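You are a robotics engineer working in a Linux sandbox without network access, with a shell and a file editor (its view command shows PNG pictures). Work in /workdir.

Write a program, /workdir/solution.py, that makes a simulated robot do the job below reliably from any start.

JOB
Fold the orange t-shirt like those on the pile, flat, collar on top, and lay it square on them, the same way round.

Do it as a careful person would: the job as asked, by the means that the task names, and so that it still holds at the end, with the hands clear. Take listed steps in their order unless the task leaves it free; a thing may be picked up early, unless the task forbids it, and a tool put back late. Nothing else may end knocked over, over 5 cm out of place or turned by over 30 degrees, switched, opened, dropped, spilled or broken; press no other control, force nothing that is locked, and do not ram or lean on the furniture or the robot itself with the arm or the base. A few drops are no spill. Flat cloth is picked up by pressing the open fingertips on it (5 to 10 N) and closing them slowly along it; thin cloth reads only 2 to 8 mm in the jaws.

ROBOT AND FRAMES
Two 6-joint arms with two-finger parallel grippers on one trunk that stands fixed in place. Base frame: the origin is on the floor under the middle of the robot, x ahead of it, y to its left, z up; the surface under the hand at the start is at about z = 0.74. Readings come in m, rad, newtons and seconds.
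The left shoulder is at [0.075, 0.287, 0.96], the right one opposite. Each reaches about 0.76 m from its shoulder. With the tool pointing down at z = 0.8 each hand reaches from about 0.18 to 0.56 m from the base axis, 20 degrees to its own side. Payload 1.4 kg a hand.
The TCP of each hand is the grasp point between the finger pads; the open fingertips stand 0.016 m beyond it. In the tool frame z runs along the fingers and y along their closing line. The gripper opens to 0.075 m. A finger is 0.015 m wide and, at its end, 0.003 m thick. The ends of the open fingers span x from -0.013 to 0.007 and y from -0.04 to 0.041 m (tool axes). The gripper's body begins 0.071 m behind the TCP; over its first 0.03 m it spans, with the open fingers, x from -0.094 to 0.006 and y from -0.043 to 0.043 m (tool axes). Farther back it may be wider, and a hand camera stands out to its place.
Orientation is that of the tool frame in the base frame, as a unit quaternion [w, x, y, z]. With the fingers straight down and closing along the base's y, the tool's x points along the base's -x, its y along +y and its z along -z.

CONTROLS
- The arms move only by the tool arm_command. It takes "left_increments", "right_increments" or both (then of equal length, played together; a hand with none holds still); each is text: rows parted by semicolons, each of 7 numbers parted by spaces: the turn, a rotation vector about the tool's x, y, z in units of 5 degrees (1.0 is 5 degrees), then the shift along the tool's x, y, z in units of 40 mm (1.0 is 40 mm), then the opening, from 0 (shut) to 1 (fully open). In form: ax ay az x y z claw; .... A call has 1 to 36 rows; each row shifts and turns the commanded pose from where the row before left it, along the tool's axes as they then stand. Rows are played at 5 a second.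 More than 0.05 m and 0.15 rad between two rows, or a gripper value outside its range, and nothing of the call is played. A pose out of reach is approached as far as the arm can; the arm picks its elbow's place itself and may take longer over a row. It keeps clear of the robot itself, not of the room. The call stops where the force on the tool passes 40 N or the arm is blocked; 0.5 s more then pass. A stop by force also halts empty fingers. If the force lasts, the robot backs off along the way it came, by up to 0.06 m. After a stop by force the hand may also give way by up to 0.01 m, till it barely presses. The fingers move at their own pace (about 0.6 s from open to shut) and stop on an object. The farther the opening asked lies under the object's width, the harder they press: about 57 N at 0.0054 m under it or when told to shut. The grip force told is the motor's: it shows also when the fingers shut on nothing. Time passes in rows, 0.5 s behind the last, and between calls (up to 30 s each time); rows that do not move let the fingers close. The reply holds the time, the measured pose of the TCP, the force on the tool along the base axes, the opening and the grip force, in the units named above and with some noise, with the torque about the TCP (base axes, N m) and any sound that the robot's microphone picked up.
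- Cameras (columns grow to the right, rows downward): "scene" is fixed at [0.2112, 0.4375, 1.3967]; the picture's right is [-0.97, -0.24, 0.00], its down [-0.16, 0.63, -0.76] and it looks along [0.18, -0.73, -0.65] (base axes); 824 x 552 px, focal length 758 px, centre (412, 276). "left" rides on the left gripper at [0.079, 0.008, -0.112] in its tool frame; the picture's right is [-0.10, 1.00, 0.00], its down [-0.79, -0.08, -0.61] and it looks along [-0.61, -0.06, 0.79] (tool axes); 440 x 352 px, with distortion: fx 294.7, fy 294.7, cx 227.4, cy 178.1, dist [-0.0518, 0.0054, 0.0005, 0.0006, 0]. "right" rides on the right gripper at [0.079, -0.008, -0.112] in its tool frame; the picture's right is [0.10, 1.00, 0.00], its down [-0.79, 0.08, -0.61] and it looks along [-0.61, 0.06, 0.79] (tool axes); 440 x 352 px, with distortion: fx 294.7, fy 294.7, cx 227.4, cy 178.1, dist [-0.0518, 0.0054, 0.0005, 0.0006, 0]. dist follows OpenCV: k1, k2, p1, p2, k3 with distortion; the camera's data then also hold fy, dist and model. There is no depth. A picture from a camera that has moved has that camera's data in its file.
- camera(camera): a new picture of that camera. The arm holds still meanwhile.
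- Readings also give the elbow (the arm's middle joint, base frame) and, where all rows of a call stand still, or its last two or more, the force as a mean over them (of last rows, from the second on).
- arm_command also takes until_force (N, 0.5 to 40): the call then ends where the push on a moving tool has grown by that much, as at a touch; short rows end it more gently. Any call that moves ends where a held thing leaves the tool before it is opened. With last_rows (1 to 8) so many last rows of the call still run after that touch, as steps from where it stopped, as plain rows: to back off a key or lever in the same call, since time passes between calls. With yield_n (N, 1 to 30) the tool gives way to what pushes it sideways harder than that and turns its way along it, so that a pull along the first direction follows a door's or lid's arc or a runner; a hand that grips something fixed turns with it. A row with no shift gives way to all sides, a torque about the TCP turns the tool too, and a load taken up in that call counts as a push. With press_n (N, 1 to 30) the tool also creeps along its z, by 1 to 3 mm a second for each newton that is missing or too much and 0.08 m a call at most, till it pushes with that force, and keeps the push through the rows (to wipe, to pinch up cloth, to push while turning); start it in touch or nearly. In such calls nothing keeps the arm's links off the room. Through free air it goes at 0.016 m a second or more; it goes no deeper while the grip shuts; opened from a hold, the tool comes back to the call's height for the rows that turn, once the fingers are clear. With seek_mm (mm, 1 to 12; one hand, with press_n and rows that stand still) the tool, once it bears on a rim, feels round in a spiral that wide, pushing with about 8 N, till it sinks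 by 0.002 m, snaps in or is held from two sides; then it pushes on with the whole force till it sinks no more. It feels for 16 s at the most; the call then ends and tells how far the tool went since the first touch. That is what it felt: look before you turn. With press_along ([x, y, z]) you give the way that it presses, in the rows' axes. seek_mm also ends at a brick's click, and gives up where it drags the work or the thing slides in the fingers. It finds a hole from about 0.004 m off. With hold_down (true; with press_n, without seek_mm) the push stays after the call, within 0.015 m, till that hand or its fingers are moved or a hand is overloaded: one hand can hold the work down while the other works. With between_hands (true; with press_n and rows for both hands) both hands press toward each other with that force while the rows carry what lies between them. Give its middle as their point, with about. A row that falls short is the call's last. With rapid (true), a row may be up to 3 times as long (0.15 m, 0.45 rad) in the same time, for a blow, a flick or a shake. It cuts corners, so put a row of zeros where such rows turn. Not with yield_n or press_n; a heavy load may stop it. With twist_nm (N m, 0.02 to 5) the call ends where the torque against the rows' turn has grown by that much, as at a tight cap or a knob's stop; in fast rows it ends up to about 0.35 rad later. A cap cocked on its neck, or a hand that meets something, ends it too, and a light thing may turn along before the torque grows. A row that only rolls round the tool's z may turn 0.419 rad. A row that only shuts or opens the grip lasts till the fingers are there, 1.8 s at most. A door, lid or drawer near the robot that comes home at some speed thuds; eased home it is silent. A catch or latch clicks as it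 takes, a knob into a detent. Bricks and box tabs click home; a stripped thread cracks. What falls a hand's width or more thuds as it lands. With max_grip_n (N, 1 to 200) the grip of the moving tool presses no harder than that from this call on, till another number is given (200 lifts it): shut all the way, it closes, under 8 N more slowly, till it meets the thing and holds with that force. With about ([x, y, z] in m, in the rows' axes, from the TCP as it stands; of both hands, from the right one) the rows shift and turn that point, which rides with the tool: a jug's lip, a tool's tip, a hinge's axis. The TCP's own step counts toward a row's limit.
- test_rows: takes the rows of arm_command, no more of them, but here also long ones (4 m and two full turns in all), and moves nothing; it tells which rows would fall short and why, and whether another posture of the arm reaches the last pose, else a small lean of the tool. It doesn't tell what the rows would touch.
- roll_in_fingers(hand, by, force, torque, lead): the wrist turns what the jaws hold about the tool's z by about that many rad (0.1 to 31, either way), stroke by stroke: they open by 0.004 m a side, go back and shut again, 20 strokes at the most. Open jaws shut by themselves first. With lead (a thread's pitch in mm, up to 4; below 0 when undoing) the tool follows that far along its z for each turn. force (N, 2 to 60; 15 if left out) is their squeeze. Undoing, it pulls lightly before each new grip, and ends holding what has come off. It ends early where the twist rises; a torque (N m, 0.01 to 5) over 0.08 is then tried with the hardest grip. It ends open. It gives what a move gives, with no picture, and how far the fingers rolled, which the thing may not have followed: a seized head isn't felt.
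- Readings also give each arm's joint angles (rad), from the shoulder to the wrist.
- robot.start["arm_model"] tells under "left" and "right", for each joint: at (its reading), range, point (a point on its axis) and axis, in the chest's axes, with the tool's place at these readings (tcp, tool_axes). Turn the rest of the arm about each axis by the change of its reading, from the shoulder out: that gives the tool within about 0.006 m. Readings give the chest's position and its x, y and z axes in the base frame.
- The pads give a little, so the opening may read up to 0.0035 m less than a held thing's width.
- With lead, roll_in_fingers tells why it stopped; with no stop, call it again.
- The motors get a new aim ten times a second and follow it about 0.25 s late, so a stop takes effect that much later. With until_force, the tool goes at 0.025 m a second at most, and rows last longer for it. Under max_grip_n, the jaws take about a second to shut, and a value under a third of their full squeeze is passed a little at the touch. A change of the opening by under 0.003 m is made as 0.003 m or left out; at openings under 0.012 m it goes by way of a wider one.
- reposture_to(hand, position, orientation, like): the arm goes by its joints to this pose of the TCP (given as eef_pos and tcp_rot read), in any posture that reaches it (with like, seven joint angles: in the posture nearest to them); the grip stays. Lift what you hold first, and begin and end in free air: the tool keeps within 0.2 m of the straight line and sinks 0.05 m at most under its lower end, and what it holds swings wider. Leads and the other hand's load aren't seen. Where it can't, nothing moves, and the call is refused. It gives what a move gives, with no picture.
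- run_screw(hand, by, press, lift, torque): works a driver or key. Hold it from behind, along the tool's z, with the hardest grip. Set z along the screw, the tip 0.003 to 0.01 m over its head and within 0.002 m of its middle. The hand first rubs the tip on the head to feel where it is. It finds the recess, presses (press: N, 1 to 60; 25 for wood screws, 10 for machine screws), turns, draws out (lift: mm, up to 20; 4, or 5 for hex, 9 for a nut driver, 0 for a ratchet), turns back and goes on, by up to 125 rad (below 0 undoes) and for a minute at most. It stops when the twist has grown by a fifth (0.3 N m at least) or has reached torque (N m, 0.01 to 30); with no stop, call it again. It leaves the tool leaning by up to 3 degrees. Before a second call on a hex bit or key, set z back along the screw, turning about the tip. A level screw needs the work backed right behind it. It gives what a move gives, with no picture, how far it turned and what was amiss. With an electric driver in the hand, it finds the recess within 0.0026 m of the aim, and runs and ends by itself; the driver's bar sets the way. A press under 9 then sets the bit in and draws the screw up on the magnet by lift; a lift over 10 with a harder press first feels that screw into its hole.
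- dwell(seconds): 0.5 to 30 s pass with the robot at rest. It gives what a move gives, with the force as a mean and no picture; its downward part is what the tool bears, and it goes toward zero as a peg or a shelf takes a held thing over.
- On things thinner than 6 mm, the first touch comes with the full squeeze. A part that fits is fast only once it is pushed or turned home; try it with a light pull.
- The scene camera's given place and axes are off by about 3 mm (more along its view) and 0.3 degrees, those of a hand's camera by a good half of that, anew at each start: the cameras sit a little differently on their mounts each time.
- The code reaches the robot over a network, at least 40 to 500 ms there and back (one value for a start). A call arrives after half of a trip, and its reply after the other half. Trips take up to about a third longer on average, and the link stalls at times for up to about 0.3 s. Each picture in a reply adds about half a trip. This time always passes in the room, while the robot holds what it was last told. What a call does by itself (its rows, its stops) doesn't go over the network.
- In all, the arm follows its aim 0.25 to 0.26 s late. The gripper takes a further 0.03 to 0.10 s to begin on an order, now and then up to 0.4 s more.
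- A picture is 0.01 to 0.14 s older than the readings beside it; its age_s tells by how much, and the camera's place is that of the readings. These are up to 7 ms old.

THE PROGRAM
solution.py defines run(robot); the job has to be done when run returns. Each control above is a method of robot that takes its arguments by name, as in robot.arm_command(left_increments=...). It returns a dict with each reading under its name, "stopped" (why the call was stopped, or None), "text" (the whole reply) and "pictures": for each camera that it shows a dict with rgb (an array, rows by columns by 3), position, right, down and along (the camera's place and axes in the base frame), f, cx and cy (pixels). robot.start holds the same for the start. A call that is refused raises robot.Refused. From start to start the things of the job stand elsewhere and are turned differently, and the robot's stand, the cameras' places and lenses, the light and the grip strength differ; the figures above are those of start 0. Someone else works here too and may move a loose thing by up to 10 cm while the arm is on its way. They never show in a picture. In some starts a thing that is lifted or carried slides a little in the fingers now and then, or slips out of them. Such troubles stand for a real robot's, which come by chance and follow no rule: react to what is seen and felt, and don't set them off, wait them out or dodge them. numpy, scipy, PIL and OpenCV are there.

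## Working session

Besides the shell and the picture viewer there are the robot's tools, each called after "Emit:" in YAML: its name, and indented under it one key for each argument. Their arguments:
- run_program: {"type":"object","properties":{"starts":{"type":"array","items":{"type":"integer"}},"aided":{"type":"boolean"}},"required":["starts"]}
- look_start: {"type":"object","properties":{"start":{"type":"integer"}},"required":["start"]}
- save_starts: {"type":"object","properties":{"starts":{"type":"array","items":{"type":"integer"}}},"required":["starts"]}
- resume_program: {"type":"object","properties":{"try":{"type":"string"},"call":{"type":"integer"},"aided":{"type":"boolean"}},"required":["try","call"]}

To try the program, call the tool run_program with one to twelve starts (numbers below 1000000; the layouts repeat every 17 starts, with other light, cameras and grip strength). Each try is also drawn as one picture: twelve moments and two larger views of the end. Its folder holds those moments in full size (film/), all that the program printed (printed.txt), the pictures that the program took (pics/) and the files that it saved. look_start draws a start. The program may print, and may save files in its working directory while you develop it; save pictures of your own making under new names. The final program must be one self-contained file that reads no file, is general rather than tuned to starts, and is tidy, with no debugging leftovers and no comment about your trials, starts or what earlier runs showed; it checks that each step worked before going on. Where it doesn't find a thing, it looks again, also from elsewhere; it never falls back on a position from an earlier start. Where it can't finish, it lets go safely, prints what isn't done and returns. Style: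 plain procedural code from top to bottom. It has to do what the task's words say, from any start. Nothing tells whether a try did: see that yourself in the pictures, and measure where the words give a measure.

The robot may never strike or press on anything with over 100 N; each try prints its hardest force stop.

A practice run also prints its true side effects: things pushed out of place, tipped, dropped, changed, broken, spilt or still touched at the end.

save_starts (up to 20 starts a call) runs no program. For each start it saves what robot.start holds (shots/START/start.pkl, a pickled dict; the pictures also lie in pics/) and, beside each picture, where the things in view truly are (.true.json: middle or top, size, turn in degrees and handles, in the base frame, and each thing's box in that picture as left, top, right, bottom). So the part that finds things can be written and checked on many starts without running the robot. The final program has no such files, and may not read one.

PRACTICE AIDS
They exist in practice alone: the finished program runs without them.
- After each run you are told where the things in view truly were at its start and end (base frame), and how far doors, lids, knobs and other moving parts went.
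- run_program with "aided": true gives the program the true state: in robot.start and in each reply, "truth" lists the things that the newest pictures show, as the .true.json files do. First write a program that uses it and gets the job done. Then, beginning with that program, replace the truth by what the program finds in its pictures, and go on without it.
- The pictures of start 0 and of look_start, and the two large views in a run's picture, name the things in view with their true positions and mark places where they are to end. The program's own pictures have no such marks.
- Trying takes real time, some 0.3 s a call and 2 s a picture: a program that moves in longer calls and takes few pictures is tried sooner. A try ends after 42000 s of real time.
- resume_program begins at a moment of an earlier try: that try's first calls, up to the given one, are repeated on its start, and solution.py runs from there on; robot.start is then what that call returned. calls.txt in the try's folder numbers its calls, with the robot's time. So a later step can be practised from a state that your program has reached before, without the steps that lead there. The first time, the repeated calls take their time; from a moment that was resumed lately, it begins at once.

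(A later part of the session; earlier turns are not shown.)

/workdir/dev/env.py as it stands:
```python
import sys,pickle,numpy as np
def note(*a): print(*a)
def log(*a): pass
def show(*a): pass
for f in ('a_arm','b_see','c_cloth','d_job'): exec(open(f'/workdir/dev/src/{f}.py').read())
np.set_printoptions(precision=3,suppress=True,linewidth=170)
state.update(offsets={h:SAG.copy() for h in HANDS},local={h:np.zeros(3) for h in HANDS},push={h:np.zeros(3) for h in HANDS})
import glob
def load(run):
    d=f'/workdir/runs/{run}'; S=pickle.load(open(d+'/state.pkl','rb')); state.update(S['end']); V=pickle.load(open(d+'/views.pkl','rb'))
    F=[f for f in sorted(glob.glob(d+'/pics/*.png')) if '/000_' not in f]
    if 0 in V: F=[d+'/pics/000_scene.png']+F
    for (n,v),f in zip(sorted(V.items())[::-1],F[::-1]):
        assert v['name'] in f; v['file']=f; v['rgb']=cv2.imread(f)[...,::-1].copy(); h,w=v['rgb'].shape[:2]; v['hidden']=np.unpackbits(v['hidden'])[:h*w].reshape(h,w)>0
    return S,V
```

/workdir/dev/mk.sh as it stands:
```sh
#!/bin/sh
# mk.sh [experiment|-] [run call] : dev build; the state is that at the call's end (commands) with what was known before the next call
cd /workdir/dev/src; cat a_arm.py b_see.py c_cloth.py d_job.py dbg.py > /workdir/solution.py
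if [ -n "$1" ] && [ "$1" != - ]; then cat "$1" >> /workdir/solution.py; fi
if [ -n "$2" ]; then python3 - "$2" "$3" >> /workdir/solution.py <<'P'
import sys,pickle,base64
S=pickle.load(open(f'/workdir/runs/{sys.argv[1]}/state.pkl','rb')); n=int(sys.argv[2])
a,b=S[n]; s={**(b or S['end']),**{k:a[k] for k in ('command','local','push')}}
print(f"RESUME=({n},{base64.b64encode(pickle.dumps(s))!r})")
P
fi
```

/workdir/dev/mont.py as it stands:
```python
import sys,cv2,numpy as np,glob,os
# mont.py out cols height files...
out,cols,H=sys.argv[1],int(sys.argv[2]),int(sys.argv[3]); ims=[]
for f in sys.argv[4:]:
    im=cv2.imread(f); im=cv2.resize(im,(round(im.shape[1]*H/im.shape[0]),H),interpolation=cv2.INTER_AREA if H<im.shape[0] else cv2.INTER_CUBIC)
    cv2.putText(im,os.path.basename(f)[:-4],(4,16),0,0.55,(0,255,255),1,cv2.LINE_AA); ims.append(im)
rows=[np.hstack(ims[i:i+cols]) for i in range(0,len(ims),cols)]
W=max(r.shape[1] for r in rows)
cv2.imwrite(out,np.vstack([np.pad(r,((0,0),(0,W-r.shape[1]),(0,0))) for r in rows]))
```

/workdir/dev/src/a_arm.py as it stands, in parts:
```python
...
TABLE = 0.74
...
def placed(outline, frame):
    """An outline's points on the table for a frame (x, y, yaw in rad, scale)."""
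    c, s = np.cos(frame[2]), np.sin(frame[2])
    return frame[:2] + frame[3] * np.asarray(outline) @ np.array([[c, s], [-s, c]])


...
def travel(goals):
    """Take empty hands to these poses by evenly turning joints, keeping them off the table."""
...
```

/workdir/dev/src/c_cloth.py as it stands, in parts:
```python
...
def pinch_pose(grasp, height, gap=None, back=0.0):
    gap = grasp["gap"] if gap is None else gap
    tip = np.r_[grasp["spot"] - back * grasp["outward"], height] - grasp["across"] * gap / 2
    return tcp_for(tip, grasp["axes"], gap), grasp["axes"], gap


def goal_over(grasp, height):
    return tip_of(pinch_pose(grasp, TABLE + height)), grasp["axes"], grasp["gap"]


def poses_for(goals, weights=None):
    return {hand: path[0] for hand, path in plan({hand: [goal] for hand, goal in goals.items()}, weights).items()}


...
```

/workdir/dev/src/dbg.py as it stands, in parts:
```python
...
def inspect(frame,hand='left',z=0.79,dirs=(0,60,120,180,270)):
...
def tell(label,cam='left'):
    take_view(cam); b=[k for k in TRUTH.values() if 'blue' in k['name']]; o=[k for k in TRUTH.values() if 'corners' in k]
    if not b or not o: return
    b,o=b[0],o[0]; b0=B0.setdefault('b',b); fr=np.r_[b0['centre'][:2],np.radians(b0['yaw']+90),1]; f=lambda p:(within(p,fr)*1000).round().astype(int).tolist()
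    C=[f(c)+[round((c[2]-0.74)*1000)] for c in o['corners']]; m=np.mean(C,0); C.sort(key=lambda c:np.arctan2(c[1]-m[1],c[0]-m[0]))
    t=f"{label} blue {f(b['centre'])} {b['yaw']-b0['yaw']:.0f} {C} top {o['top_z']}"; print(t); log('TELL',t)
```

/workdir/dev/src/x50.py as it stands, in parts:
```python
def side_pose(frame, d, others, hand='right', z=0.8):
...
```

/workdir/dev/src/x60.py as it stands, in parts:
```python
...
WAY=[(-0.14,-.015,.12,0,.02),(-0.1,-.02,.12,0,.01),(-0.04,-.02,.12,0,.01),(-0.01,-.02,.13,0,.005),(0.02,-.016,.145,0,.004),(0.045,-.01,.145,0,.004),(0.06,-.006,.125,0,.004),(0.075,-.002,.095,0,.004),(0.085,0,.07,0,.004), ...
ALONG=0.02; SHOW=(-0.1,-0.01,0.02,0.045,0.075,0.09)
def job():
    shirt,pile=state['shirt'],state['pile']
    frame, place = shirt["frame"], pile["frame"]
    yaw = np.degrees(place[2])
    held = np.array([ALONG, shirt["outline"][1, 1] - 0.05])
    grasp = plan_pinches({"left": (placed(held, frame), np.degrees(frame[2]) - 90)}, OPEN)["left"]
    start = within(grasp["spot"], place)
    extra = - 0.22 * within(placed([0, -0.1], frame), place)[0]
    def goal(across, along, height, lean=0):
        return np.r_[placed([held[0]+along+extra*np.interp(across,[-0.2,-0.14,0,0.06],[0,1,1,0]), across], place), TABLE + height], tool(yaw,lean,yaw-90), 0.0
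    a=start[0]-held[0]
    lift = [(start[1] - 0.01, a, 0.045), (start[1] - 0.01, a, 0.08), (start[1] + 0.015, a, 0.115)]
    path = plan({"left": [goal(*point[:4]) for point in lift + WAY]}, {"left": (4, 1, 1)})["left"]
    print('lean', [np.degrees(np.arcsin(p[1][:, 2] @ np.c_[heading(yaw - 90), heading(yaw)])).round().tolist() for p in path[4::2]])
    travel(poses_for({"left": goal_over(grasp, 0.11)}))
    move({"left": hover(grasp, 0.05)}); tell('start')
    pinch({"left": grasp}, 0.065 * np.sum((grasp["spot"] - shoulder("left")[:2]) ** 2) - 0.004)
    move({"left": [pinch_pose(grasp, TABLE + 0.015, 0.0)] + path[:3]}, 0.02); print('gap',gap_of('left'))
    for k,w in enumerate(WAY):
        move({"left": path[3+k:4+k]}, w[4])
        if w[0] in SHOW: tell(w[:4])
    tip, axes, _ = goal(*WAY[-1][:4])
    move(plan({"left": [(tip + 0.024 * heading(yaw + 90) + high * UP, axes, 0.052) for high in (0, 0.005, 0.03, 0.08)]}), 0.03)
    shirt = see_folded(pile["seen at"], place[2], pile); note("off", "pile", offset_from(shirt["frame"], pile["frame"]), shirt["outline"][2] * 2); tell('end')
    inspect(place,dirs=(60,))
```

Emit:
run_program:
  starts: [42,33,48,34,21,22,47,40,35,36,37,46]
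  aided: true

```text
start 42: the program ran to its end; ended at 223 s after 101 calls; force stops 0; side effects: none; picture: runs/061_start42/film.png
truly, at the start (base frame, m): orange t-shirt middle [0.452, -0.016, 0.742], its own corners (two of the hem, then the upper outer ends) [[0.175, -0.171, 0.742], [0.212, 0.192, 0.742], [0.606, 0.244, 0.742], [0.55, -0.302, 0.742]], the middle of its top edge [0.675, -0.039, 0.742], 100% lying open; folded blue t-shirt middle [0.303, 0.45, 0.771], turned -76.0 degrees; folded grey t-shirt middle [0.306, 0.457, 0.75], turned -77.0 degrees
truly, at the end (base frame, m): orange t-shirt middle [0.295, 0.453, 0.793], its own corners (two of the hem, then the upper outer ends) [[0.388, 0.527, 0.792], [0.418, 0.435, 0.791], [0.3, 0.502, 0.8], [0.294, 0.442, 0.786]], the middle of its top edge [0.401, 0.491, 0.789], 27% lying open; folded blue t-shirt middle [0.291, 0.485, 0.771], turned -69.0 degrees
[66] off shoulders 0.0023 0.0034
[77] off [ -0.097  -0.158 158.791]
[84] off [ 0.021 -0.006  2.703]
start blue [0, 0] 0 [[-90, -384, 10], [136, -377, 7], [128, -173, 13], [-102, -184, 6]] top 0.78
[92] off gap 0.007
high blue [-3, 37] 7 [[-116, -111, 27], [104, -109, 11], [91, 62, 135], [-81, 80, 92]] top 0.919
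[99] off pile [-0.005  0.009  3.826] [0.231 0.216]
end blue [-3, 37] 7 [[-112, -103, 45], [104, -103, 11], [103, 105, 50], [-98, 96, 49]] top 0.824

start 33: the program ran to its end; ended at 283 s after 116 calls; force stops 0; side effects: none; picture: runs/061_start33/film.png
truly, at the start (base frame, m): orange t-shirt middle [0.457, -0.112, 0.742], its own corners (two of the hem, then the upper outer ends) [[0.193, -0.289, 0.742], [0.201, 0.075, 0.742], [0.589, 0.159, 0.743], [0.578, -0.389, 0.742]], the middle of its top edge [0.681, -0.117, 0.742], 100% lying open; folded blue t-shirt middle [0.356, 0.334, 0.771], turned -98.0 degrees; folded grey t-shirt middle [0.357, 0.328, 0.75], turned -100.0 degrees
truly, at the end (base frame, m): orange t-shirt middle [0.337, 0.323, 0.795], its own corners (two of the hem, then the upper outer ends) [[0.456, 0.331, 0.79], [0.44, 0.239, 0.794], [0.356, 0.326, 0.789], [0.337, 0.325, 0.787]], the middle of its top edge [0.446, 0.331, 0.804], 28% lying open; folded blue t-shirt middle [0.356, 0.334, 0.771], turned -98.0 degrees; folded grey t-shirt middle [0.357, 0.328, 0.75], turned -100.0 degrees
[67] off shoulders 0.0029 0.0041
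[78] off [   0.03    -0.054 -170.242]
[85] off [ 0.015 -0.008 -2.359]
start blue [0, 0] 0 [[-103, -376, 24], [133, -386, 4], [138, -197, 2], [-100, -175, 21]] top 0.777
[93] off gap 0.0046
Trying again: the left hand has not got all layers of the shirt.
[99] off [ 0.016 -0.01  -2.998]
start blue [0, 0] 0 [[-103, -376, 24], [133, -386, 4], [138, -197, 2], [-91, -174, 14]] top 0.786
[107] off gap 0.0061
high blue [0, 0] 0 [[-118, -128, 50], [98, -127, 9], [101, 26, 124], [-83, 72, 105]] top 0.927
[114] off pile [-0.004 -0.007 -0.646] [0.223 0.226]
end blue [0, 0] 0 [[-117, -106, 68], [94, -127, 13], [82, 100, 49], [-95, 95, 64]] top 0.838

start 48: the program ran to its end; ended at 243 s after 113 calls; force stops 0; side effects: none; picture: runs/061_start48/film.png
truly, at the start (base frame, m): orange t-shirt middle [0.443, -0.125, 0.742], its own corners (two of the hem, then the upper outer ends) [[0.194, -0.322, 0.742], [0.173, 0.043, 0.743], [0.554, 0.157, 0.743], [0.585, -0.391, 0.743]], the middle of its top edge [0.667, -0.112, 0.742], 100% lying open; folded blue t-shirt middle [0.461, 0.351, 0.771], turned -99.0 degrees; folded grey t-shirt middle [0.462, 0.345, 0.75], turned -100.0 degrees
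truly, at the end (base frame, m): orange t-shirt middle [0.461, 0.36, 0.795], its own corners (two of the hem, then the upper outer ends) [[0.573, 0.376, 0.788], [0.576, 0.292, 0.794], [0.486, 0.399, 0.793], [0.428, 0.363, 0.79]], the middle of its top edge [0.556, 0.355, 0.79], 26% lying open; folded blue t-shirt middle [0.461, 0.373, 0.771], turned -95.0 degrees; folded grey t-shirt middle [0.462, 0.346, 0.75], turned -100.0 degrees
[67] off shoulders 0.0029 0.0026
[70] !! ['left hand out of reach, approached as far as the arm can: row 2 (row 2: the arm would meet the other arm; short by 0.003 m and 0.122 rad)']
Trying again: the arm fell short of its way (out of reach).
[71] !! ['left hand out of reach, approached as far as the arm can: row 1 (row 1: the arm would meet the other arm; short by 0.004 m and 0.0 rad)']
[72] !! ['left hand out of reach, approached as far as the arm can: row 1 (row 1: the arm would meet the other arm; short by 0.03 m and 0.0 rad)']
[82] off [  -0.083   -0.084 -168.496]
[89] off [ -0.013  -0.015 -13.388]
[96] off [-0.006 -0.011 -4.624]
start blue [0, 0] 0 [[-115, -380, 11], [113, -392, 4], [128, -197, 11], [-100, -174, 8]] top 0.784
[104] off gap 0.0067
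high blue [-3, 22] 4 [[-112, -96, 47], [121, -103, 21], [93, 70, 119], [-81, 83, 126]] top 0.93
[111] off pile [0.001 0.01  1.178] [0.216 0.211]
end blue [-3, 22] 4 [[-109, -90, 56], [121, -95, 25], [94, 105, 83], [-96, 110, 57]] top 0.83

start 34: the program ran to its end; ended at 211 s after 101 calls; force stops 0; side effects: none; picture: runs/061_start34/film.png
truly, at the start (base frame, m): orange t-shirt middle [0.457, -0.049, 0.742], its own corners (two of the hem, then the upper outer ends) [[0.19, -0.221, 0.742], [0.205, 0.144, 0.742], [0.594, 0.221, 0.743], [0.573, -0.328, 0.743]], the middle of its top edge [0.681, -0.057, 0.742], 100% lying open; folded blue t-shirt middle [0.383, 0.349, 0.771], turned -95.0 degrees; folded grey t-shirt middle [0.383, 0.346, 0.75], turned -96.0 degrees
truly, at the end (base frame, m): orange t-shirt middle [0.377, 0.345, 0.792], its own corners (two of the hem, then the upper outer ends) [[0.494, 0.384, 0.783], [0.493, 0.271, 0.781], [0.399, 0.376, 0.8], [0.38, 0.33, 0.786]], the middle of its top edge [0.485, 0.365, 0.799], 27% lying open; folded blue t-shirt middle [0.382, 0.377, 0.771], turned -89.0 degrees; folded grey t-shirt middle [0.383, 0.347, 0.75], turned -96.0 degrees
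[66] off shoulders 0.0023 0.0046
[77] off [  -0.029   -0.079 -174.878]
[84] off [ 0.016 -0.017 -6.676]
start blue [0, 0] 0 [[-100, -374, 35], [123, -409, 13], [151, -214, 9], [-88, -173, 20]] top 0.779
[92] off gap 0.0066
high blue [-3, 28] 6 [[-105, -125, 44], [113, -126, 6], [78, 67, 100], [-91, 72, 93]] top 0.925
[99] off pile [-0.001  0.003  6.399] [0.228 0.21 ]
end blue [-3, 28] 6 [[-100, -111, 65], [113, -121, 7], [76, 109, 74], [-99, 88, 43]] top 0.824

start 21: the program ran to its end; ended at 265 s after 125 calls; force stops 0; side effects: none; picture: runs/061_start21/film.png
truly, at the start (base frame, m): orange t-shirt middle [0.507, 0.004, 0.742], its own corners (two of the hem, then the upper outer ends) [[0.251, -0.184, 0.742], [0.243, 0.18, 0.743], [0.628, 0.281, 0.743], [0.64, -0.268, 0.743]], the middle of its top edge [0.731, 0.009, 0.742], 100% lying open; folded blue t-shirt middle [0.45, 0.527, 0.771], turned -87.0 degrees; folded grey t-shirt middle [0.453, 0.53, 0.75], turned -88.0 degrees
truly, at the end (base frame, m): orange t-shirt middle [0.443, 0.534, 0.795], its own corners (two of the hem, then the upper outer ends) [[0.543, 0.572, 0.79], [0.569, 0.517, 0.796], [0.475, 0.548, 0.792], [0.446, 0.509, 0.786]], the middle of its top edge [0.549, 0.549, 0.789], 26% lying open; folded blue t-shirt middle [0.45, 0.53, 0.771], turned -86.0 degrees
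[88] off shoulders 0.0029 0.0029
[99] off [  -0.108   -0.229 -176.018]
[106] off [-0.005 -0.007 -1.303]
start blue [0, 0] 0 [[-137, -373, 10], [97, -379, 5], [102, -195, 12], [-123, -171, 15]] top 0.784
[116] off gap 0.0069
high blue [0, 3] 1 [[-113, -99, 52], [121, -86, 39], [90, 68, 130], [-87, 91, 99]] top 0.922
[123] off pile [-0.004  0.006  2.625] [0.217 0.219]
end blue [0, 3] 1 [[-112, -99, 54], [121, -86, 38], [104, 100, 59], [-101, 105, 53]] top 0.826

start 22: the program ran to its end; ended at 261 s after 116 calls; force stops 0; side effects: none; picture: runs/061_start22/film.png
truly, at the start (base frame, m): orange t-shirt middle [0.437, -0.114, 0.742], its own corners (two of the hem, then the upper outer ends) [[0.185, -0.307, 0.742], [0.17, 0.058, 0.742], [0.552, 0.166, 0.743], [0.575, -0.383, 0.743]], the middle of its top edge [0.661, -0.105, 0.742], 100% lying open; folded blue t-shirt middle [0.362, 0.375, 0.771], turned -90.0 degrees; folded grey t-shirt middle [0.362, 0.376, 0.75], turned -92.0 degrees
truly, at the end (base frame, m): orange t-shirt middle [0.357, 0.372, 0.792], its own corners (two of the hem, then the upper outer ends) [[0.466, 0.403, 0.791], [0.468, 0.317, 0.789], [0.392, 0.396, 0.787], [0.325, 0.381, 0.787]], the middle of its top edge [0.472, 0.385, 0.789], 27% lying open; folded blue t-shirt middle [0.356, 0.41, 0.771], turned -83.0 degrees; folded grey t-shirt middle [0.362, 0.377, 0.75], turned -91.0 degrees
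[67] off shoulders 0.0034 0.0034
[78] off [ -0.045  -0.095 179.393]
[85] off [0.019 0.003 8.215]
start blue [0, 0] 0 [[-77, -391, 12], [143, -365, 14], [123, -164, 7], [-105, -182, 6]] top 0.778
[93] off gap 0.0048
Trying again: the left hand has not got all layers of the shirt.
[99] off [0.026 0.001 3.503]
start blue [0, 0] 0 [[-79, -384, 11], [145, -370, 14], [125, -166, 6], [-85, -172, 5]] top 0.784
[107] off gap 0.0064
high blue [-6, 35] 7 [[-115, -112, 25], [103, -107, 13], [91, 52, 136], [-65, 87, 84]] top 0.924
[114] off pile [-0.003  0.     3.506] [0.225 0.214]
end blue [-6, 35] 7 [[-114, -105, 42], [103, -109, 13], [98, 104, 52], [-85, 102, 54]] top 0.83

start 47: the program ran to its end; ended at 240 s after 114 calls; force stops 0; side effects: none; picture: runs/061_start47/film.png
truly, at the start (base frame, m): orange t-shirt middle [0.542, -0.135, 0.742], its own corners (two of the hem, then the upper outer ends) [[0.253, -0.266, 0.742], [0.321, 0.093, 0.743], [0.717, 0.111, 0.742], [0.615, -0.428, 0.743]], the middle of its top edge [0.762, -0.177, 0.742], 100% lying open; folded blue t-shirt middle [0.427, 0.36, 0.771], turned -117.0 degrees; folded grey t-shirt middle [0.428, 0.365, 0.75], turned -118.0 degrees
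truly, at the end (base frame, m): orange t-shirt middle [0.418, 0.361, 0.791], its own corners (two of the hem, then the upper outer ends) [[0.527, 0.349, 0.789], [0.489, 0.256, 0.776], [0.452, 0.366, 0.788], [0.398, 0.417, 0.79]], the middle of its top edge [0.526, 0.309, 0.785], 28% lying open; folded blue t-shirt middle [0.435, 0.405, 0.771], turned -111.0 degrees
[79] off shoulders 0.003 0.0041
[90] off [   0.054   -0.074 -155.303]
[97] off [ 0.009 -0.009 -1.101]
start blue [0, 0] 0 [[-59, -385, 2], [168, -382, 10], [156, -190, 5], [-62, -185, 21]] top 0.785
[105] off gap 0.0076
high blue [-13, 44] 6 [[-119, -113, 29], [103, -112, 22], [78, 39, 145], [-98, 73, 112]] top 0.93
[112] off pile [-0.001  0.005 -3.477] [0.22  0.216]
end blue [-13, 44] 6 [[-110, -111, 47], [105, -115, 21], [101, 86, 58], [-103, 92, 47]] top 0.827

start 40: the program ran to its end; ended at 282 s after 116 calls; force stops 0; side effects: none; picture: runs/061_start40/film.png
truly, at the start (base frame, m): orange t-shirt middle [0.501, -0.103, 0.742], its own corners (two of the hem, then the upper outer ends) [[0.242, -0.287, 0.742], [0.24, 0.078, 0.743], [0.626, 0.172, 0.743], [0.629, -0.377, 0.743]], the middle of its top edge [0.725, -0.102, 0.742], 100% lying open; folded blue t-shirt middle [0.526, 0.375, 0.771], turned -115.0 degrees; folded grey t-shirt middle [0.527, 0.379, 0.75], turned -116.0 degrees
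truly, at the end (base frame, m): orange t-shirt middle [0.521, 0.367, 0.792], its own corners (two of the hem, then the upper outer ends) [[0.635, 0.368, 0.785], [0.609, 0.272, 0.784], [0.563, 0.372, 0.787], [0.501, 0.384, 0.786]], the middle of its top edge [0.624, 0.345, 0.785], 26% lying open; folded blue t-shirt middle [0.531, 0.4, 0.771], turned -110.0 degrees; folded grey t-shirt middle [0.527, 0.38, 0.75], turned -116.0 degrees
[67] off shoulders 0.0032 0.0027
[78] off [  -0.009   -0.13  -155.548]
[85] off [-0.001 -0.002 -0.746]
start blue [0, 0] 0 [[-104, -392, 6], [121, -390, 9], [119, -191, 13], [-103, -178, 10]] top 0.78
[93] off gap 0.0049
Trying again: the left hand has not got all layers of the shirt.
[99] off [ 0.001 -0.006 -4.705]
start blue [0, 0] 0 [[-105, -382, 6], [122, -393, 9], [121, -193, 5], [-87, -172, 9]] top 0.785
[107] off gap 0.0075
high blue [-6, 25] 5 [[-95, -129, 19], [123, -107, 8], [76, 61, 119], [-90, 62, 111]] top 0.929
[114] off pile [ 0.001 -0.006  2.252] [0.213 0.213]
end blue [-6, 25] 5 [[-99, -117, 23], [120, -109, 10], [86, 103, 80], [-101, 86, 59]] top 0.832

start 35: the program ran to its end; ended at 332 s after 134 calls; force stops 0; side effects: none; picture: runs/061_start35/film.png
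truly, at the start (base frame, m): orange t-shirt middle [0.442, -0.038, 0.742], its own corners (two of the hem, then the upper outer ends) [[0.187, -0.227, 0.742], [0.178, 0.138, 0.742], [0.562, 0.24, 0.743], [0.576, -0.309, 0.743]], the middle of its top edge [0.666, -0.032, 0.742], 100% lying open; folded blue t-shirt middle [0.422, 0.395, 0.771], turned -94.0 degrees; folded grey t-shirt middle [0.422, 0.392, 0.75], turned -96.0 degrees
truly, at the end (base frame, m): orange t-shirt middle [0.403, 0.397, 0.795], its own corners (two of the hem, then the upper outer ends) [[0.516, 0.401, 0.791], [0.521, 0.347, 0.797], [0.421, 0.476, 0.801], [0.415, 0.344, 0.79]], the middle of its top edge [0.508, 0.37, 0.788], 25% lying open; folded blue t-shirt middle [0.422, 0.395, 0.771], turned -94.0 degrees; folded grey t-shirt middle [0.422, 0.392, 0.75], turned -96.0 degrees
Trying again: the right hand has no hold of the shirt.
[95] off shoulders 0.0029 0.004
[98] !! ['left hand out of reach, approached as far as the arm can: row 2 (row 2: the arm would meet the other arm; short by 0.001 m and 0.105 rad)', 'right hand out of reach, approached as far as the arm can: row 2 (row 2: the arm would meet the other arm; short by 0.001 m and 0.052 rad)']
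Trying again: the arm fell short of its way (out of reach).
[102] !! ['right hand out of reach, approached as far as the arm can: row 2 (row 2: the arm would meet the other arm; short by 0.018 m and 0.0 rad)']
[110] off [  -0.049   -0.146 -174.087]
[117] off [-0.008 -0.013 -1.004]
start blue [0, 0] 0 [[-141, -375, 10], [96, -394, 13], [100, -211, 12], [-133, -194, 14]] top 0.778
[125] off gap 0.0081
high blue [0, 0] 0 [[-138, -83, 46], [97, -114, 40], [96, 42, 127], [-83, 74, 114]] top 0.911
[132] off pile [-0.011 -0.004 -4.809] [0.219 0.198]
end blue [0, 0] 0 [[-137, -79, 54], [97, -114, 40], [99, 78, 54], [-98, 98, 46]] top 0.822

start 36: the program ran to its end; ended at 220 s after 102 calls; force stops 0; side effects: none; picture: runs/061_start36/film.png
truly, at the start (base frame, m): orange t-shirt middle [0.436, -0.041, 0.742], its own corners (two of the hem, then the upper outer ends) [[0.176, -0.223, 0.742], [0.177, 0.142, 0.743], [0.563, 0.233, 0.743], [0.562, -0.316, 0.743]], the middle of its top edge [0.66, -0.042, 0.742], 100% lying open; folded blue t-shirt middle [0.388, 0.411, 0.771], turned -61.0 degrees; folded grey t-shirt middle [0.388, 0.412, 0.75], turned -63.0 degrees
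truly, at the end (base frame, m): orange t-shirt middle [0.382, 0.41, 0.794], its own corners (two of the hem, then the upper outer ends) [[0.453, 0.515, 0.79], [0.507, 0.438, 0.79], [0.389, 0.46, 0.802], [0.363, 0.394, 0.786]], the middle of its top edge [0.476, 0.467, 0.789], 27% lying open; folded blue t-shirt middle [0.373, 0.431, 0.771], turned -58.0 degrees
[67] off shoulders 0.0032 0.0031
[78] off [ -0.26   -0.046 150.208]
[85] off [ 0.003  0.001 -0.95 ]
start blue [0, 0] 0 [[-128, -365, 8], [112, -380, 12], [115, -175, 7], [-112, -170, 23]] top 0.773
[93] off gap 0.0069
high blue [-3, 25] 3 [[-116, -111, 32], [115, -94, 8], [90, 65, 149], [-88, 78, 105]] top 0.924
[100] off pile [-0.001  0.001  4.115] [0.228 0.203]
end blue [-3, 25] 3 [[-113, -103, 48], [112, -93, 12], [96, 110, 52], [-94, 100, 46]] top 0.824

start 37: the program ran to its end; ended at 279 s after 132 calls; force stops 0; side effects: none; picture: runs/061_start37/film.png
truly, at the start (base frame, m): orange t-shirt middle [0.514, -0.114, 0.742], its own corners (two of the hem, then the upper outer ends) [[0.252, -0.293, 0.742], [0.257, 0.071, 0.742], [0.644, 0.158, 0.743], [0.637, -0.39, 0.743]], the middle of its top edge [0.738, -0.117, 0.742], 100% lying open; folded blue t-shirt middle [0.501, 0.345, 0.771], turned -96.0 degrees; folded grey t-shirt middle [0.502, 0.341, 0.75], turned -97.0 degrees
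truly, at the end (base frame, m): orange t-shirt middle [0.491, 0.34, 0.796], its own corners (two of the hem, then the upper outer ends) [[0.588, 0.37, 0.789], [0.604, 0.259, 0.793], [0.484, 0.337, 0.79], [0.464, 0.354, 0.786]], the middle of its top edge [0.603, 0.355, 0.794], 28% lying open; folded blue t-shirt middle [0.501, 0.345, 0.771], turned -96.0 degrees; folded grey t-shirt middle [0.502, 0.341, 0.75], turned -97.0 degrees
[90] off shoulders 0.0037 0.0036
[101] off [  -0.108   -0.091 -171.061]
[108] off [ -0.009  -0.013 -14.177]
[115] off [ 0.001 -0.006 -0.498]
start blue [0, 0] 0 [[-117, -372, 27], [107, -387, 8], [107, -195, 13], [-118, -174, 22]] top 0.785
[123] off gap 0.0063
high blue [0, 0] 0 [[-107, -131, 58], [108, -121, 19], [94, 39, 129], [-89, 74, 95]] top 0.925
[130] off pile [-0.002 -0.004  2.388] [0.22  0.231]
end blue [0, 0] 0 [[-108, -108, 60], [108, -122, 35], [91, 101, 62], [-94, 92, 63]] top 0.832

start 46: the program ran to its end; ended at 222 s after 102 calls; force stops 0; side effects: none; picture: runs/061_start46/film.png
truly, at the start (base frame, m): orange t-shirt middle [0.462, -0.022, 0.742], its own corners (two of the hem, then the upper outer ends) [[0.199, -0.2, 0.742], [0.205, 0.164, 0.743], [0.593, 0.25, 0.743], [0.585, -0.299, 0.743]], the middle of its top edge [0.686, -0.026, 0.742], 100% lying open; folded blue t-shirt middle [0.442, 0.472, 0.771], turned -91.0 degrees; folded grey t-shirt middle [0.442, 0.472, 0.75], turned -93.0 degrees
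truly, at the end (base frame, m): orange t-shirt middle [0.439, 0.468, 0.79], its own corners (two of the hem, then the upper outer ends) [[0.54, 0.517, 0.786], [0.561, 0.43, 0.789], [0.467, 0.475, 0.791], [0.43, 0.456, 0.788]], the middle of its top edge [0.541, 0.483, 0.786], 26% lying open; folded blue t-shirt middle [0.435, 0.511, 0.771], turned -83.0 degrees; folded grey t-shirt middle [0.445, 0.493, 0.75], turned -88.0 degrees
[67] off shoulders 0.0043 0.0029
[78] off [  -0.108   -0.189 -179.84 ]
[85] off [-0.01  -0.007 -2.216]
start blue [0, 0] 0 [[-118, -389, 16], [107, -386, 12], [105, -186, 11], [-122, -178, 8]] top 0.775
[93] off gap 0.0066
high blue [-8, 39] 8 [[-98, -116, 27], [123, -92, 12], [76, 76, 118], [-83, 84, 94]] top 0.922
[100] off pile [0.    0.002 5.122] [0.22  0.213]
end blue [-8, 39] 8 [[-96, -112, 34], [123, -93, 10], [91, 106, 76], [-97, 95, 65]] top 0.828
```

```bash
cd /workdir/dev; python3 fin.py /tmp/f.png 400 '061_*'; python3 -c "
import cv2
for r in ('061_start42','061_start46','061_start47'):
    im=cv2.imread('/workdir/runs/%s/film.png'%r); print(im.shape)
"
```

```text
(1000, 1280, 3)
(1000, 1280, 3)
(1000, 1280, 3)
```

View /tmp/f.png

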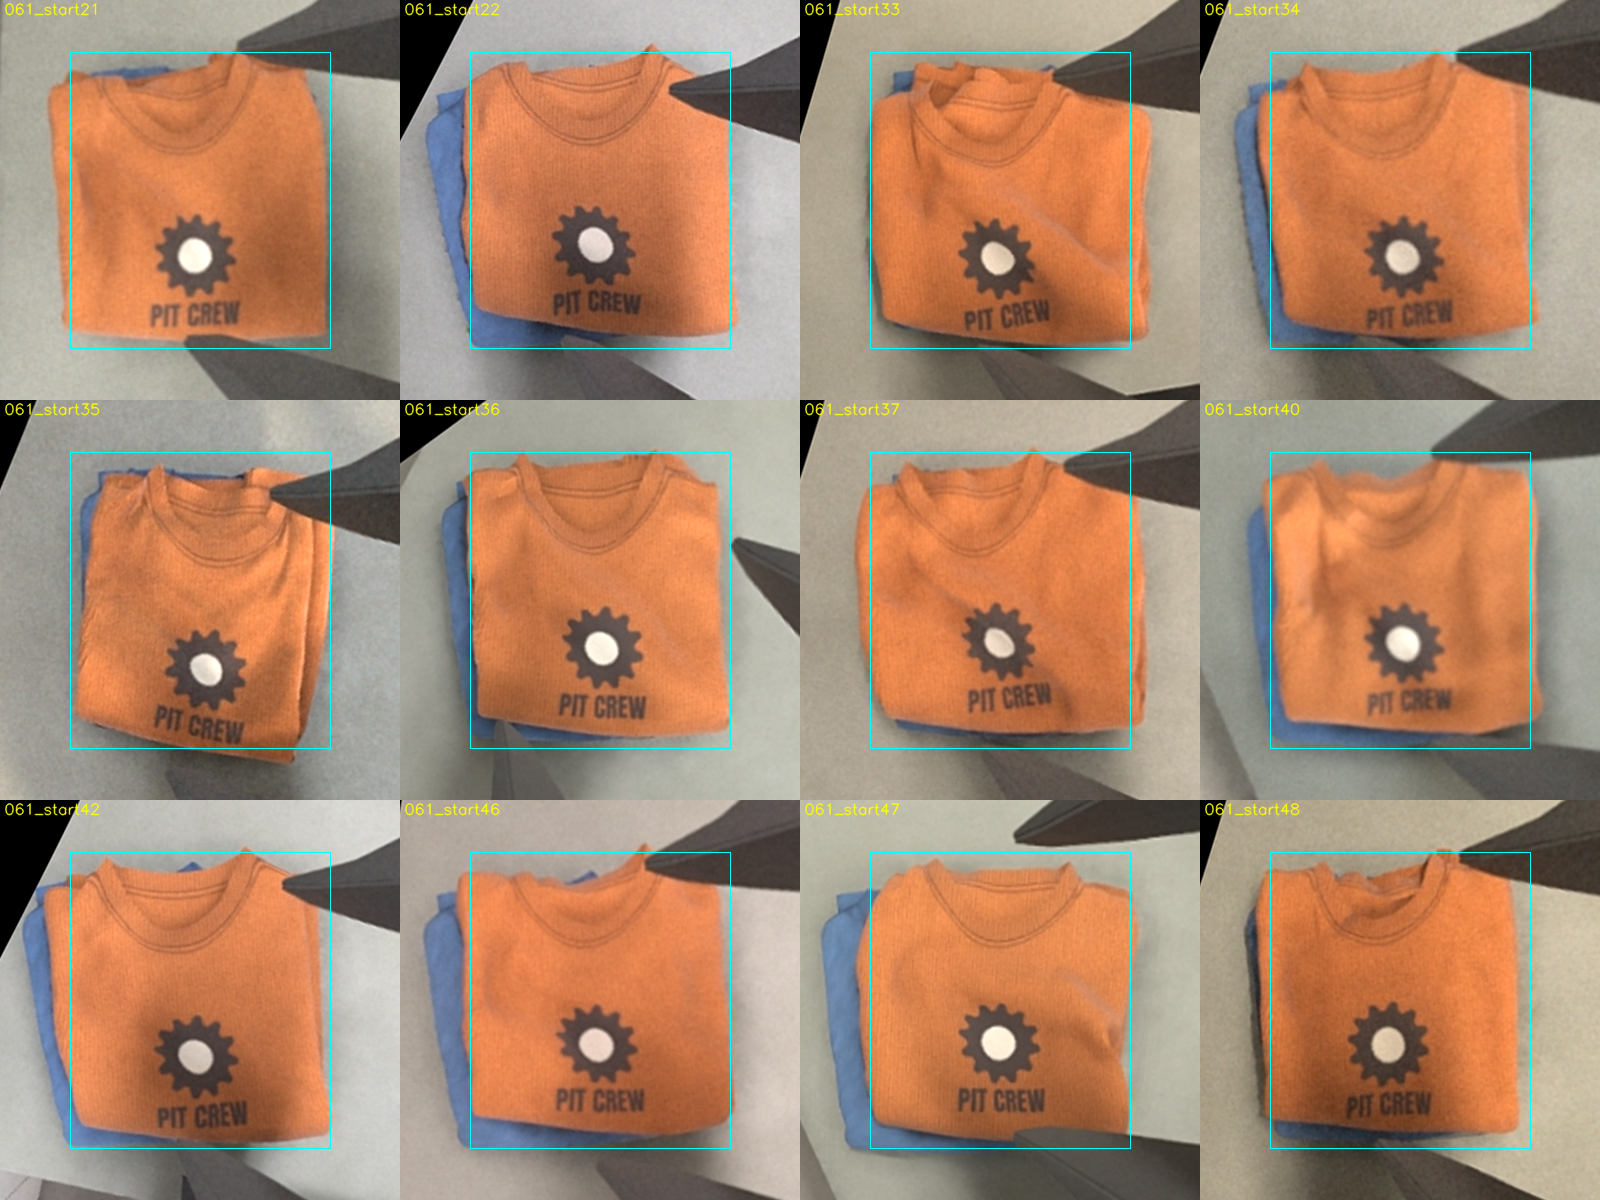

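View /workdir/runs/061_start47/film.png

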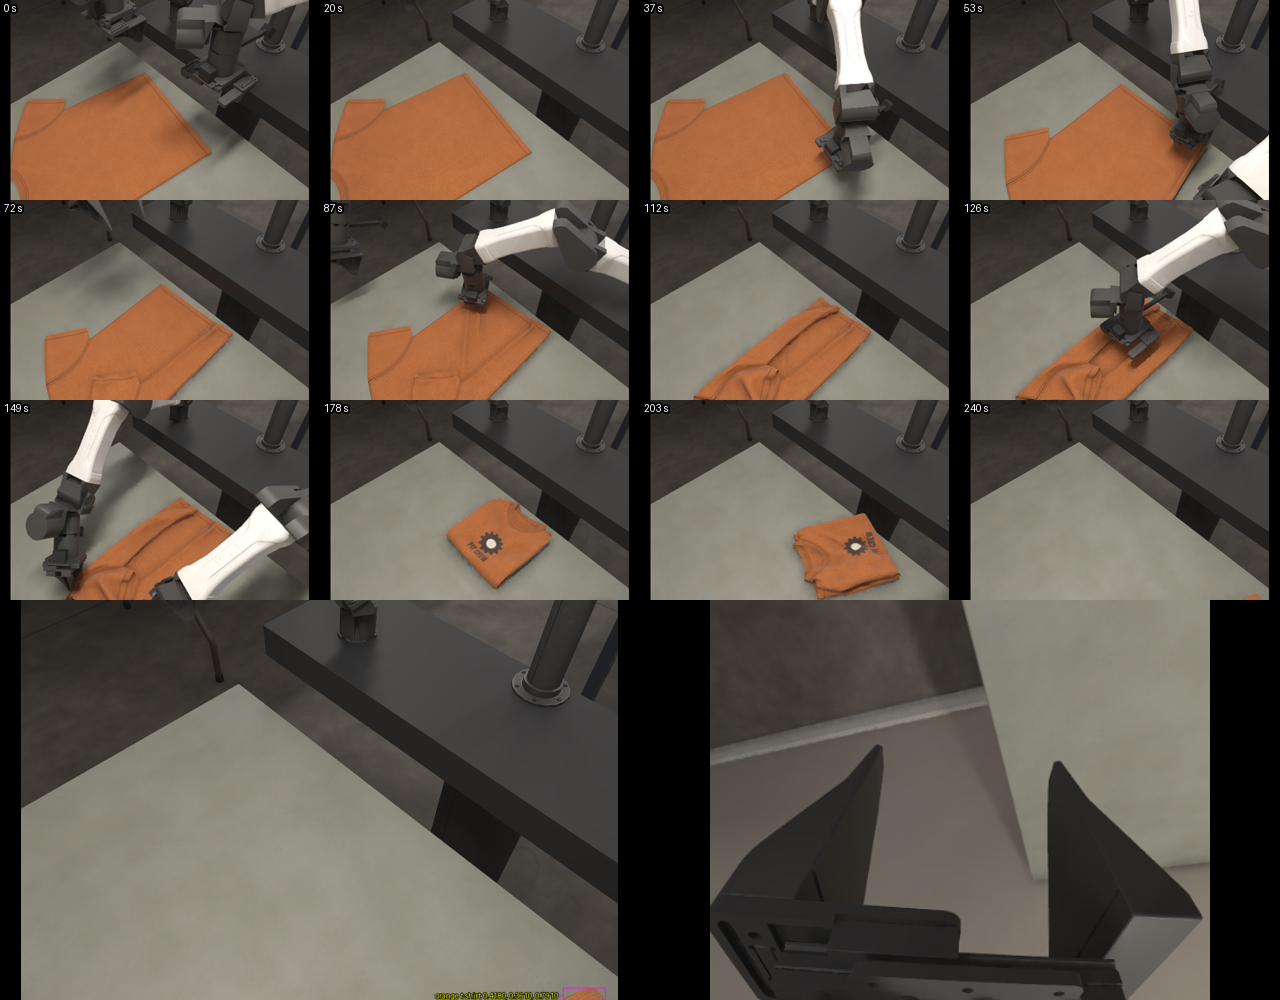

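```bash
cd /workdir/dev; grep -m1 "travel<draw_on" ../runs/061_start42/log.txt | cut -c1-60; python3 - <<'P'
s=open('src/x50.py').read(); i=s.index('def job()'); side=s[:i]
x=open('src/x60.py').read()
x=x[x.index('ALONG='):]
x=x.replace('''    travel(poses_for({"left": goal_over(grasp, 0.11)}))
''','''    side=side_pose(np.r_[placed([0.07,-0.11],place),place[2]],310,path+[pinch_pose(grasp,TABLE)],z=0.77)
    travel(poses_for({"left": goal_over(grasp, 0.11)})|{'right':side})
''').replace("tell(w[:4])","tell(w[:4],'right')").replace("    inspect(place,dirs=(60,))\n","").replace('SHOW=(-0.1,-0.01,0.02,0.045,0.075,0.09)','SHOW=(-0.1,-0.07,-0.045,-0.025,-0.005,0.015,0.035)')
way='WAY=[(-0.14,-.022,.12,0,.012),(-0.1,-.024,.12,0,.012),(-0.07,-.024,.12,0,.012),(-0.045,-.024,.12,0,.012),(-0.025,-.024,.127,0,.004),(-0.005,-.024,.137,0,.004),(0.015,-.02,.145,0,.004),(0.035,-.014,.145,0,.004),(0.05,-.01,.125,0,.005),(0.066,-.006,.095,0,.005),(0.077,-.004,.07,0,.005),(0.083,-.004,.052,0,.005)]\n'
open('src/x61.py','w').write(side+way+x)
P
./mk.sh x61.py 061_start42 86
```

```text
[87] travel<draw_on_pile<attempt t=188.2 w=1753 n=15 l tip=[
```

Emit:
resume_program:
  try: "061_start42"
  call: 86
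  aided: true

```text
start 42: the program ran to its end; ended at 229 s after 29 calls; force stops 0; side effects: none; picture: runs/062_start42/film.png
truly, at the start (base frame, m): orange t-shirt middle [0.452, -0.016, 0.742], its own corners (two of the hem, then the upper outer ends) [[0.175, -0.171, 0.742], [0.212, 0.192, 0.742], [0.606, 0.244, 0.742], [0.55, -0.302, 0.742]], the middle of its top edge [0.675, -0.039, 0.742], 100% lying open; folded blue t-shirt middle [0.303, 0.45, 0.771], turned -76.0 degrees; folded grey t-shirt middle [0.306, 0.457, 0.75], turned -77.0 degrees
truly, at the end (base frame, m): orange t-shirt middle [0.297, 0.454, 0.791], its own corners (two of the hem, then the upper outer ends) [[0.391, 0.526, 0.792], [0.417, 0.438, 0.792], [0.302, 0.502, 0.8], [0.297, 0.442, 0.786]], the middle of its top edge [0.404, 0.489, 0.789], 25% lying open; folded blue t-shirt middle [0.291, 0.492, 0.771], turned -68.0 degrees; folded grey t-shirt middle [0.296, 0.486, 0.75], turned -70.0 degrees
lean [[-0.0, -0.0], [-0.0, -0.0], [-0.0, -0.0], [-0.0, -0.0], [-0.0, -0.0], [-0.0, -0.0]]
start blue [0, 0] 0 [[-90, -384, 10], [136, -377, 7], [128, -173, 13], [-102, -184, 6]] top 0.78
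gap 0.0072
(-0.1, -0.024, 0.12, 0) blue [0, 0] 0 [[-118, -235, 6], [106, -190, 6], [57, -48, 110], [-107, -49, 73]] top 0.893
(-0.07, -0.024, 0.12, 0) blue [0, 0] 0 [[-121, -210, 5], [103, -173, 6], [67, -28, 115], [-105, -22, 71]] top 0.893
(-0.045, -0.024, 0.12, 0) blue [0, 0] 0 [[-124, -189, 5], [101, -163, 5], [72, -7, 114], [-99, 0, 68]] top 0.894
(-0.025, -0.024, 0.127, 0) blue [0, 0] 0 [[-122, -174, 15], [99, -150, 12], [75, 7, 118], [-93, 18, 70]] top 0.901
(-0.005, -0.024, 0.137, 0) blue [0, 10] 1 [[-127, -145, 7], [96, -135, 11], [81, 18, 136], [-89, 41, 79]] top 0.912
(0.015, -0.02, 0.145, 0) blue [-1, 31] 4 [[-121, -121, 11], [101, -110, 11], [87, 38, 143], [-83, 62, 87]] top 0.919
(0.035, -0.014, 0.145, 0) blue [-1, 44] 8 [[-113, -107, 20], [108, -93, 11], [96, 59, 143], [-75, 81, 88]] top 0.92
[114] off pile [-0.003  0.013  5.319] [0.229 0.206]
end blue [-1, 44] 8 [[-109, -102, 37], [109, -89, 11], [91, 116, 66], [-91, 94, 46]] top 0.824
```

```bash
cd /workdir/dev; python3 mont.py /tmp/f.png 3 480 $(ls ../runs/062_start42/pics/*right.png | grep -v /000_ | tail -6)
```

```text
(no output)
```

View /tmp/f.png

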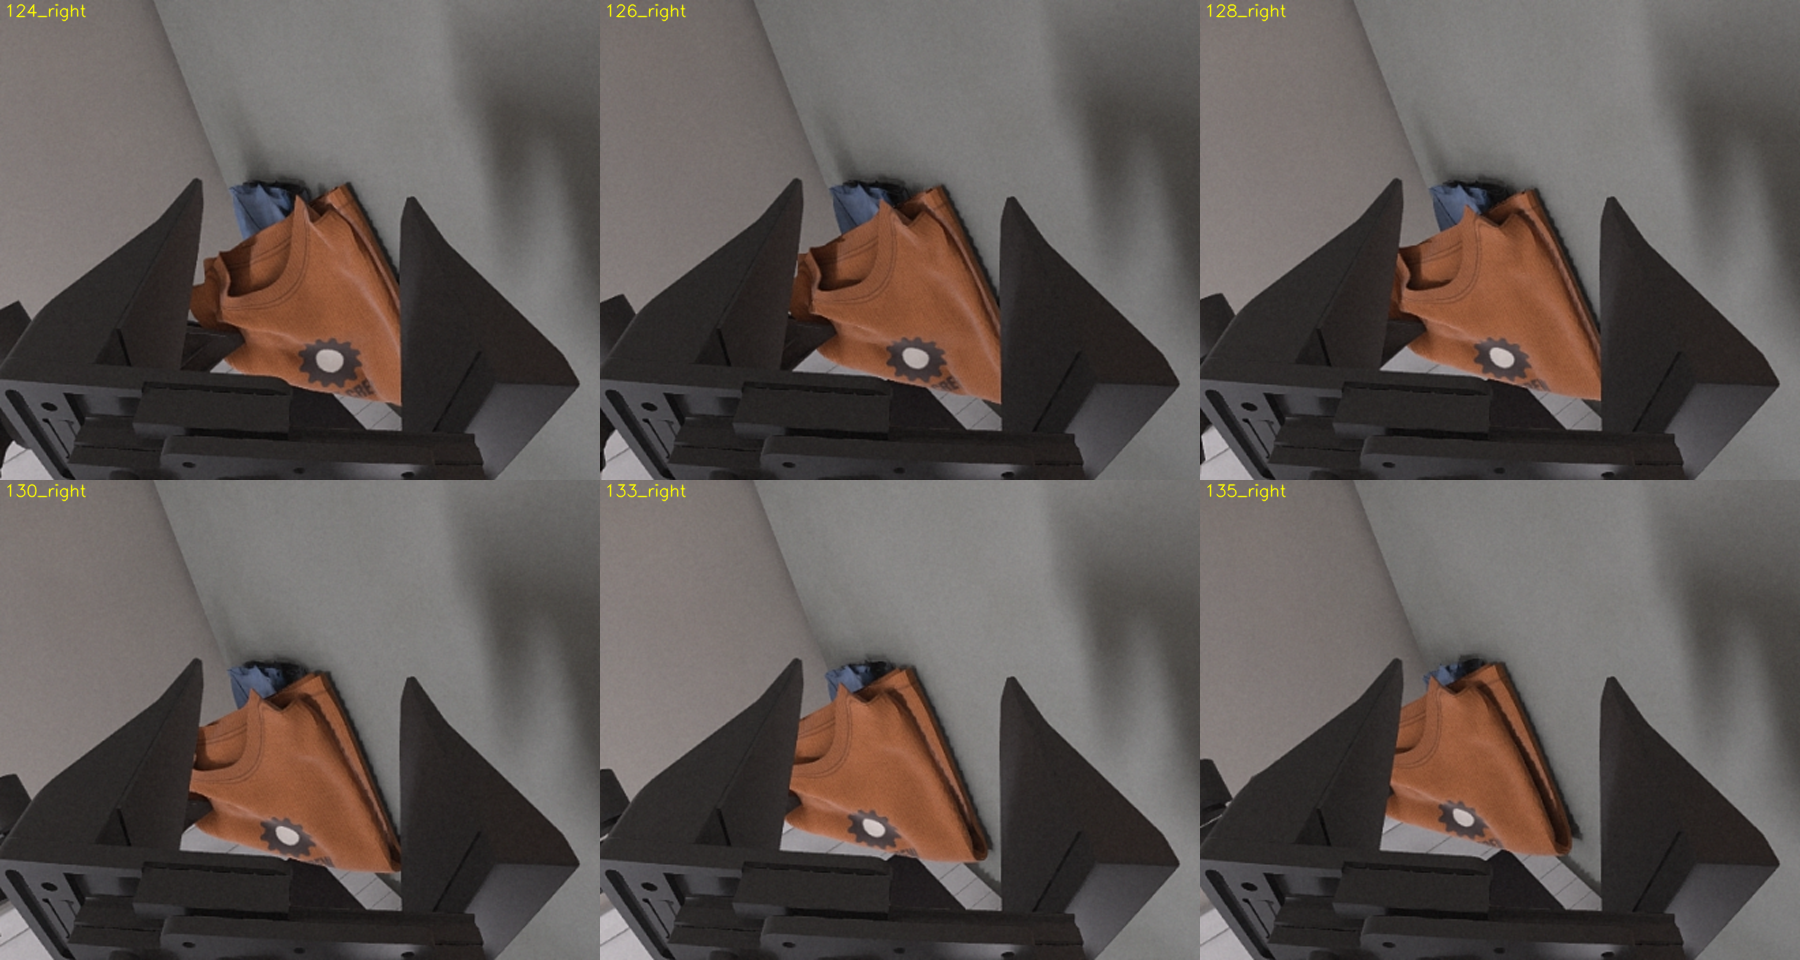

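```bash
cd /workdir/dev; python3 - <<'P'
import re
s=open('src/x61.py').read()
s=re.sub(r'WAY=.*\n','WAY=[(-0.225,-.005,.16,-25,.012),(-0.21,-.01,.2,-40,.012),(-0.17,-.01,.23,-45,.012),(-0.12,-.01,.24,-45,.012),(-0.09,-.01,.225,-45,.008),(-0.055,-.01,.21,-38,.008),(-0.02,-.01,.195,-28,.008),(0.012,-.008,.17,-15,.008),(0.036,-.006,.143,-5,.008),(0.056,-.004,.115,0,.008),(0.072,-.004,.085,0,.008),(0.083,-.004,.052,0,.005)]\n',s,1)
s=re.sub(r'SHOW=.*\n','SHOW=(-0.225,-0.21,-0.12,-0.055,0.012,0.056)\n',s,1)
s=s.replace("[0.07,-0.11],place),place[2]],310,path+[pinch_pose(grasp,TABLE)],z=0.77)","[0.0,-0.15],place),place[2]],320,path+[pinch_pose(grasp,TABLE)],z=0.86)").replace("(start[1] + 0.015, a, 0.115)]","(start[1] - 0.005, a, 0.12, -10)]")
open('src/x61.py','w').write(s)
P
./mk.sh x61.py 061_start42 86
```

```text
<stdin>:3: DeprecationWarning: 'count' is passed as positional argument
<stdin>:4: DeprecationWarning: 'count' is passed as positional argument
```

Emit:
resume_program:
  try: "061_start42"
  call: 86
  aided: true

```text
start 42: the program ran to its end; ended at 229 s after 28 calls; force stops 0; side effects: none; picture: runs/063_start42/film.png
truly, at the start (base frame, m): orange t-shirt middle [0.452, -0.016, 0.742], its own corners (two of the hem, then the upper outer ends) [[0.175, -0.171, 0.742], [0.212, 0.192, 0.742], [0.606, 0.244, 0.742], [0.55, -0.302, 0.742]], the middle of its top edge [0.675, -0.039, 0.742], 100% lying open; folded blue t-shirt middle [0.303, 0.45, 0.771], turned -76.0 degrees; folded grey t-shirt middle [0.306, 0.457, 0.75], turned -77.0 degrees
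truly, at the end (base frame, m): orange t-shirt middle [0.304, 0.434, 0.794], its own corners (two of the hem, then the upper outer ends) [[0.392, 0.533, 0.788], [0.4, 0.332, 0.758], [0.319, 0.357, 0.798], [0.307, 0.44, 0.787]], the middle of its top edge [0.403, 0.489, 0.784], 29% lying open; folded blue t-shirt middle [0.303, 0.45, 0.771], turned -76.0 degrees; folded grey t-shirt middle [0.306, 0.457, 0.75], turned -77.0 degrees
lean [[-36.0, 6.0], [-42.0, 5.0], [-38.0, 1.0], [-15.0, 0.0], [0.0, 0.0], [0.0, 0.0]]
start blue [0, 0] 0 [[-90, -384, 10], [136, -377, 7], [128, -173, 13], [-102, -184, 6]] top 0.78
gap 0.007
(-0.225, -0.005, 0.16, -25) blue [0, 0] 0 [[-84, -324, 12], [132, -262, 12], [84, -175, 134], [-72, -150, 105]] top 0.93
(-0.21, -0.01, 0.2, -40) blue [0, 0] 0 [[-83, -276, 15], [97, -227, 184], [94, -140, 13], [-74, -129, 152]] top 0.973
(-0.12, -0.01, 0.24, -45) blue [0, 0] 0 [[-89, -150, 44], [24, -201, 36], [109, -120, 112], [-80, -39, 197]] top 1.008
(-0.055, -0.01, 0.21, -38) blue [0, 0] 0 [[-86, -143, 21], [78, -158, 7], [81, -16, 199], [-84, 18, 160]] top 0.978
(0.012, -0.008, 0.17, -15) blue [0, 0] 0 [[-91, -135, 26], [74, -144, 9], [88, 41, 158], [-79, 62, 101]] top 0.941
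(0.056, -0.004, 0.115, 0) blue [0, 0] 0 [[-93, -128, 44], [71, -142, 12], [104, 75, 103], [-78, 82, 66]] top 0.888
[113] off pile [ 0.001 -0.004  8.659] [0.227 0.233]
end blue [0, 0] 0 [[-95, -120, 43], [73, -139, 23], [102, 110, 47], [-93, 87, 48]] top 0.825
```

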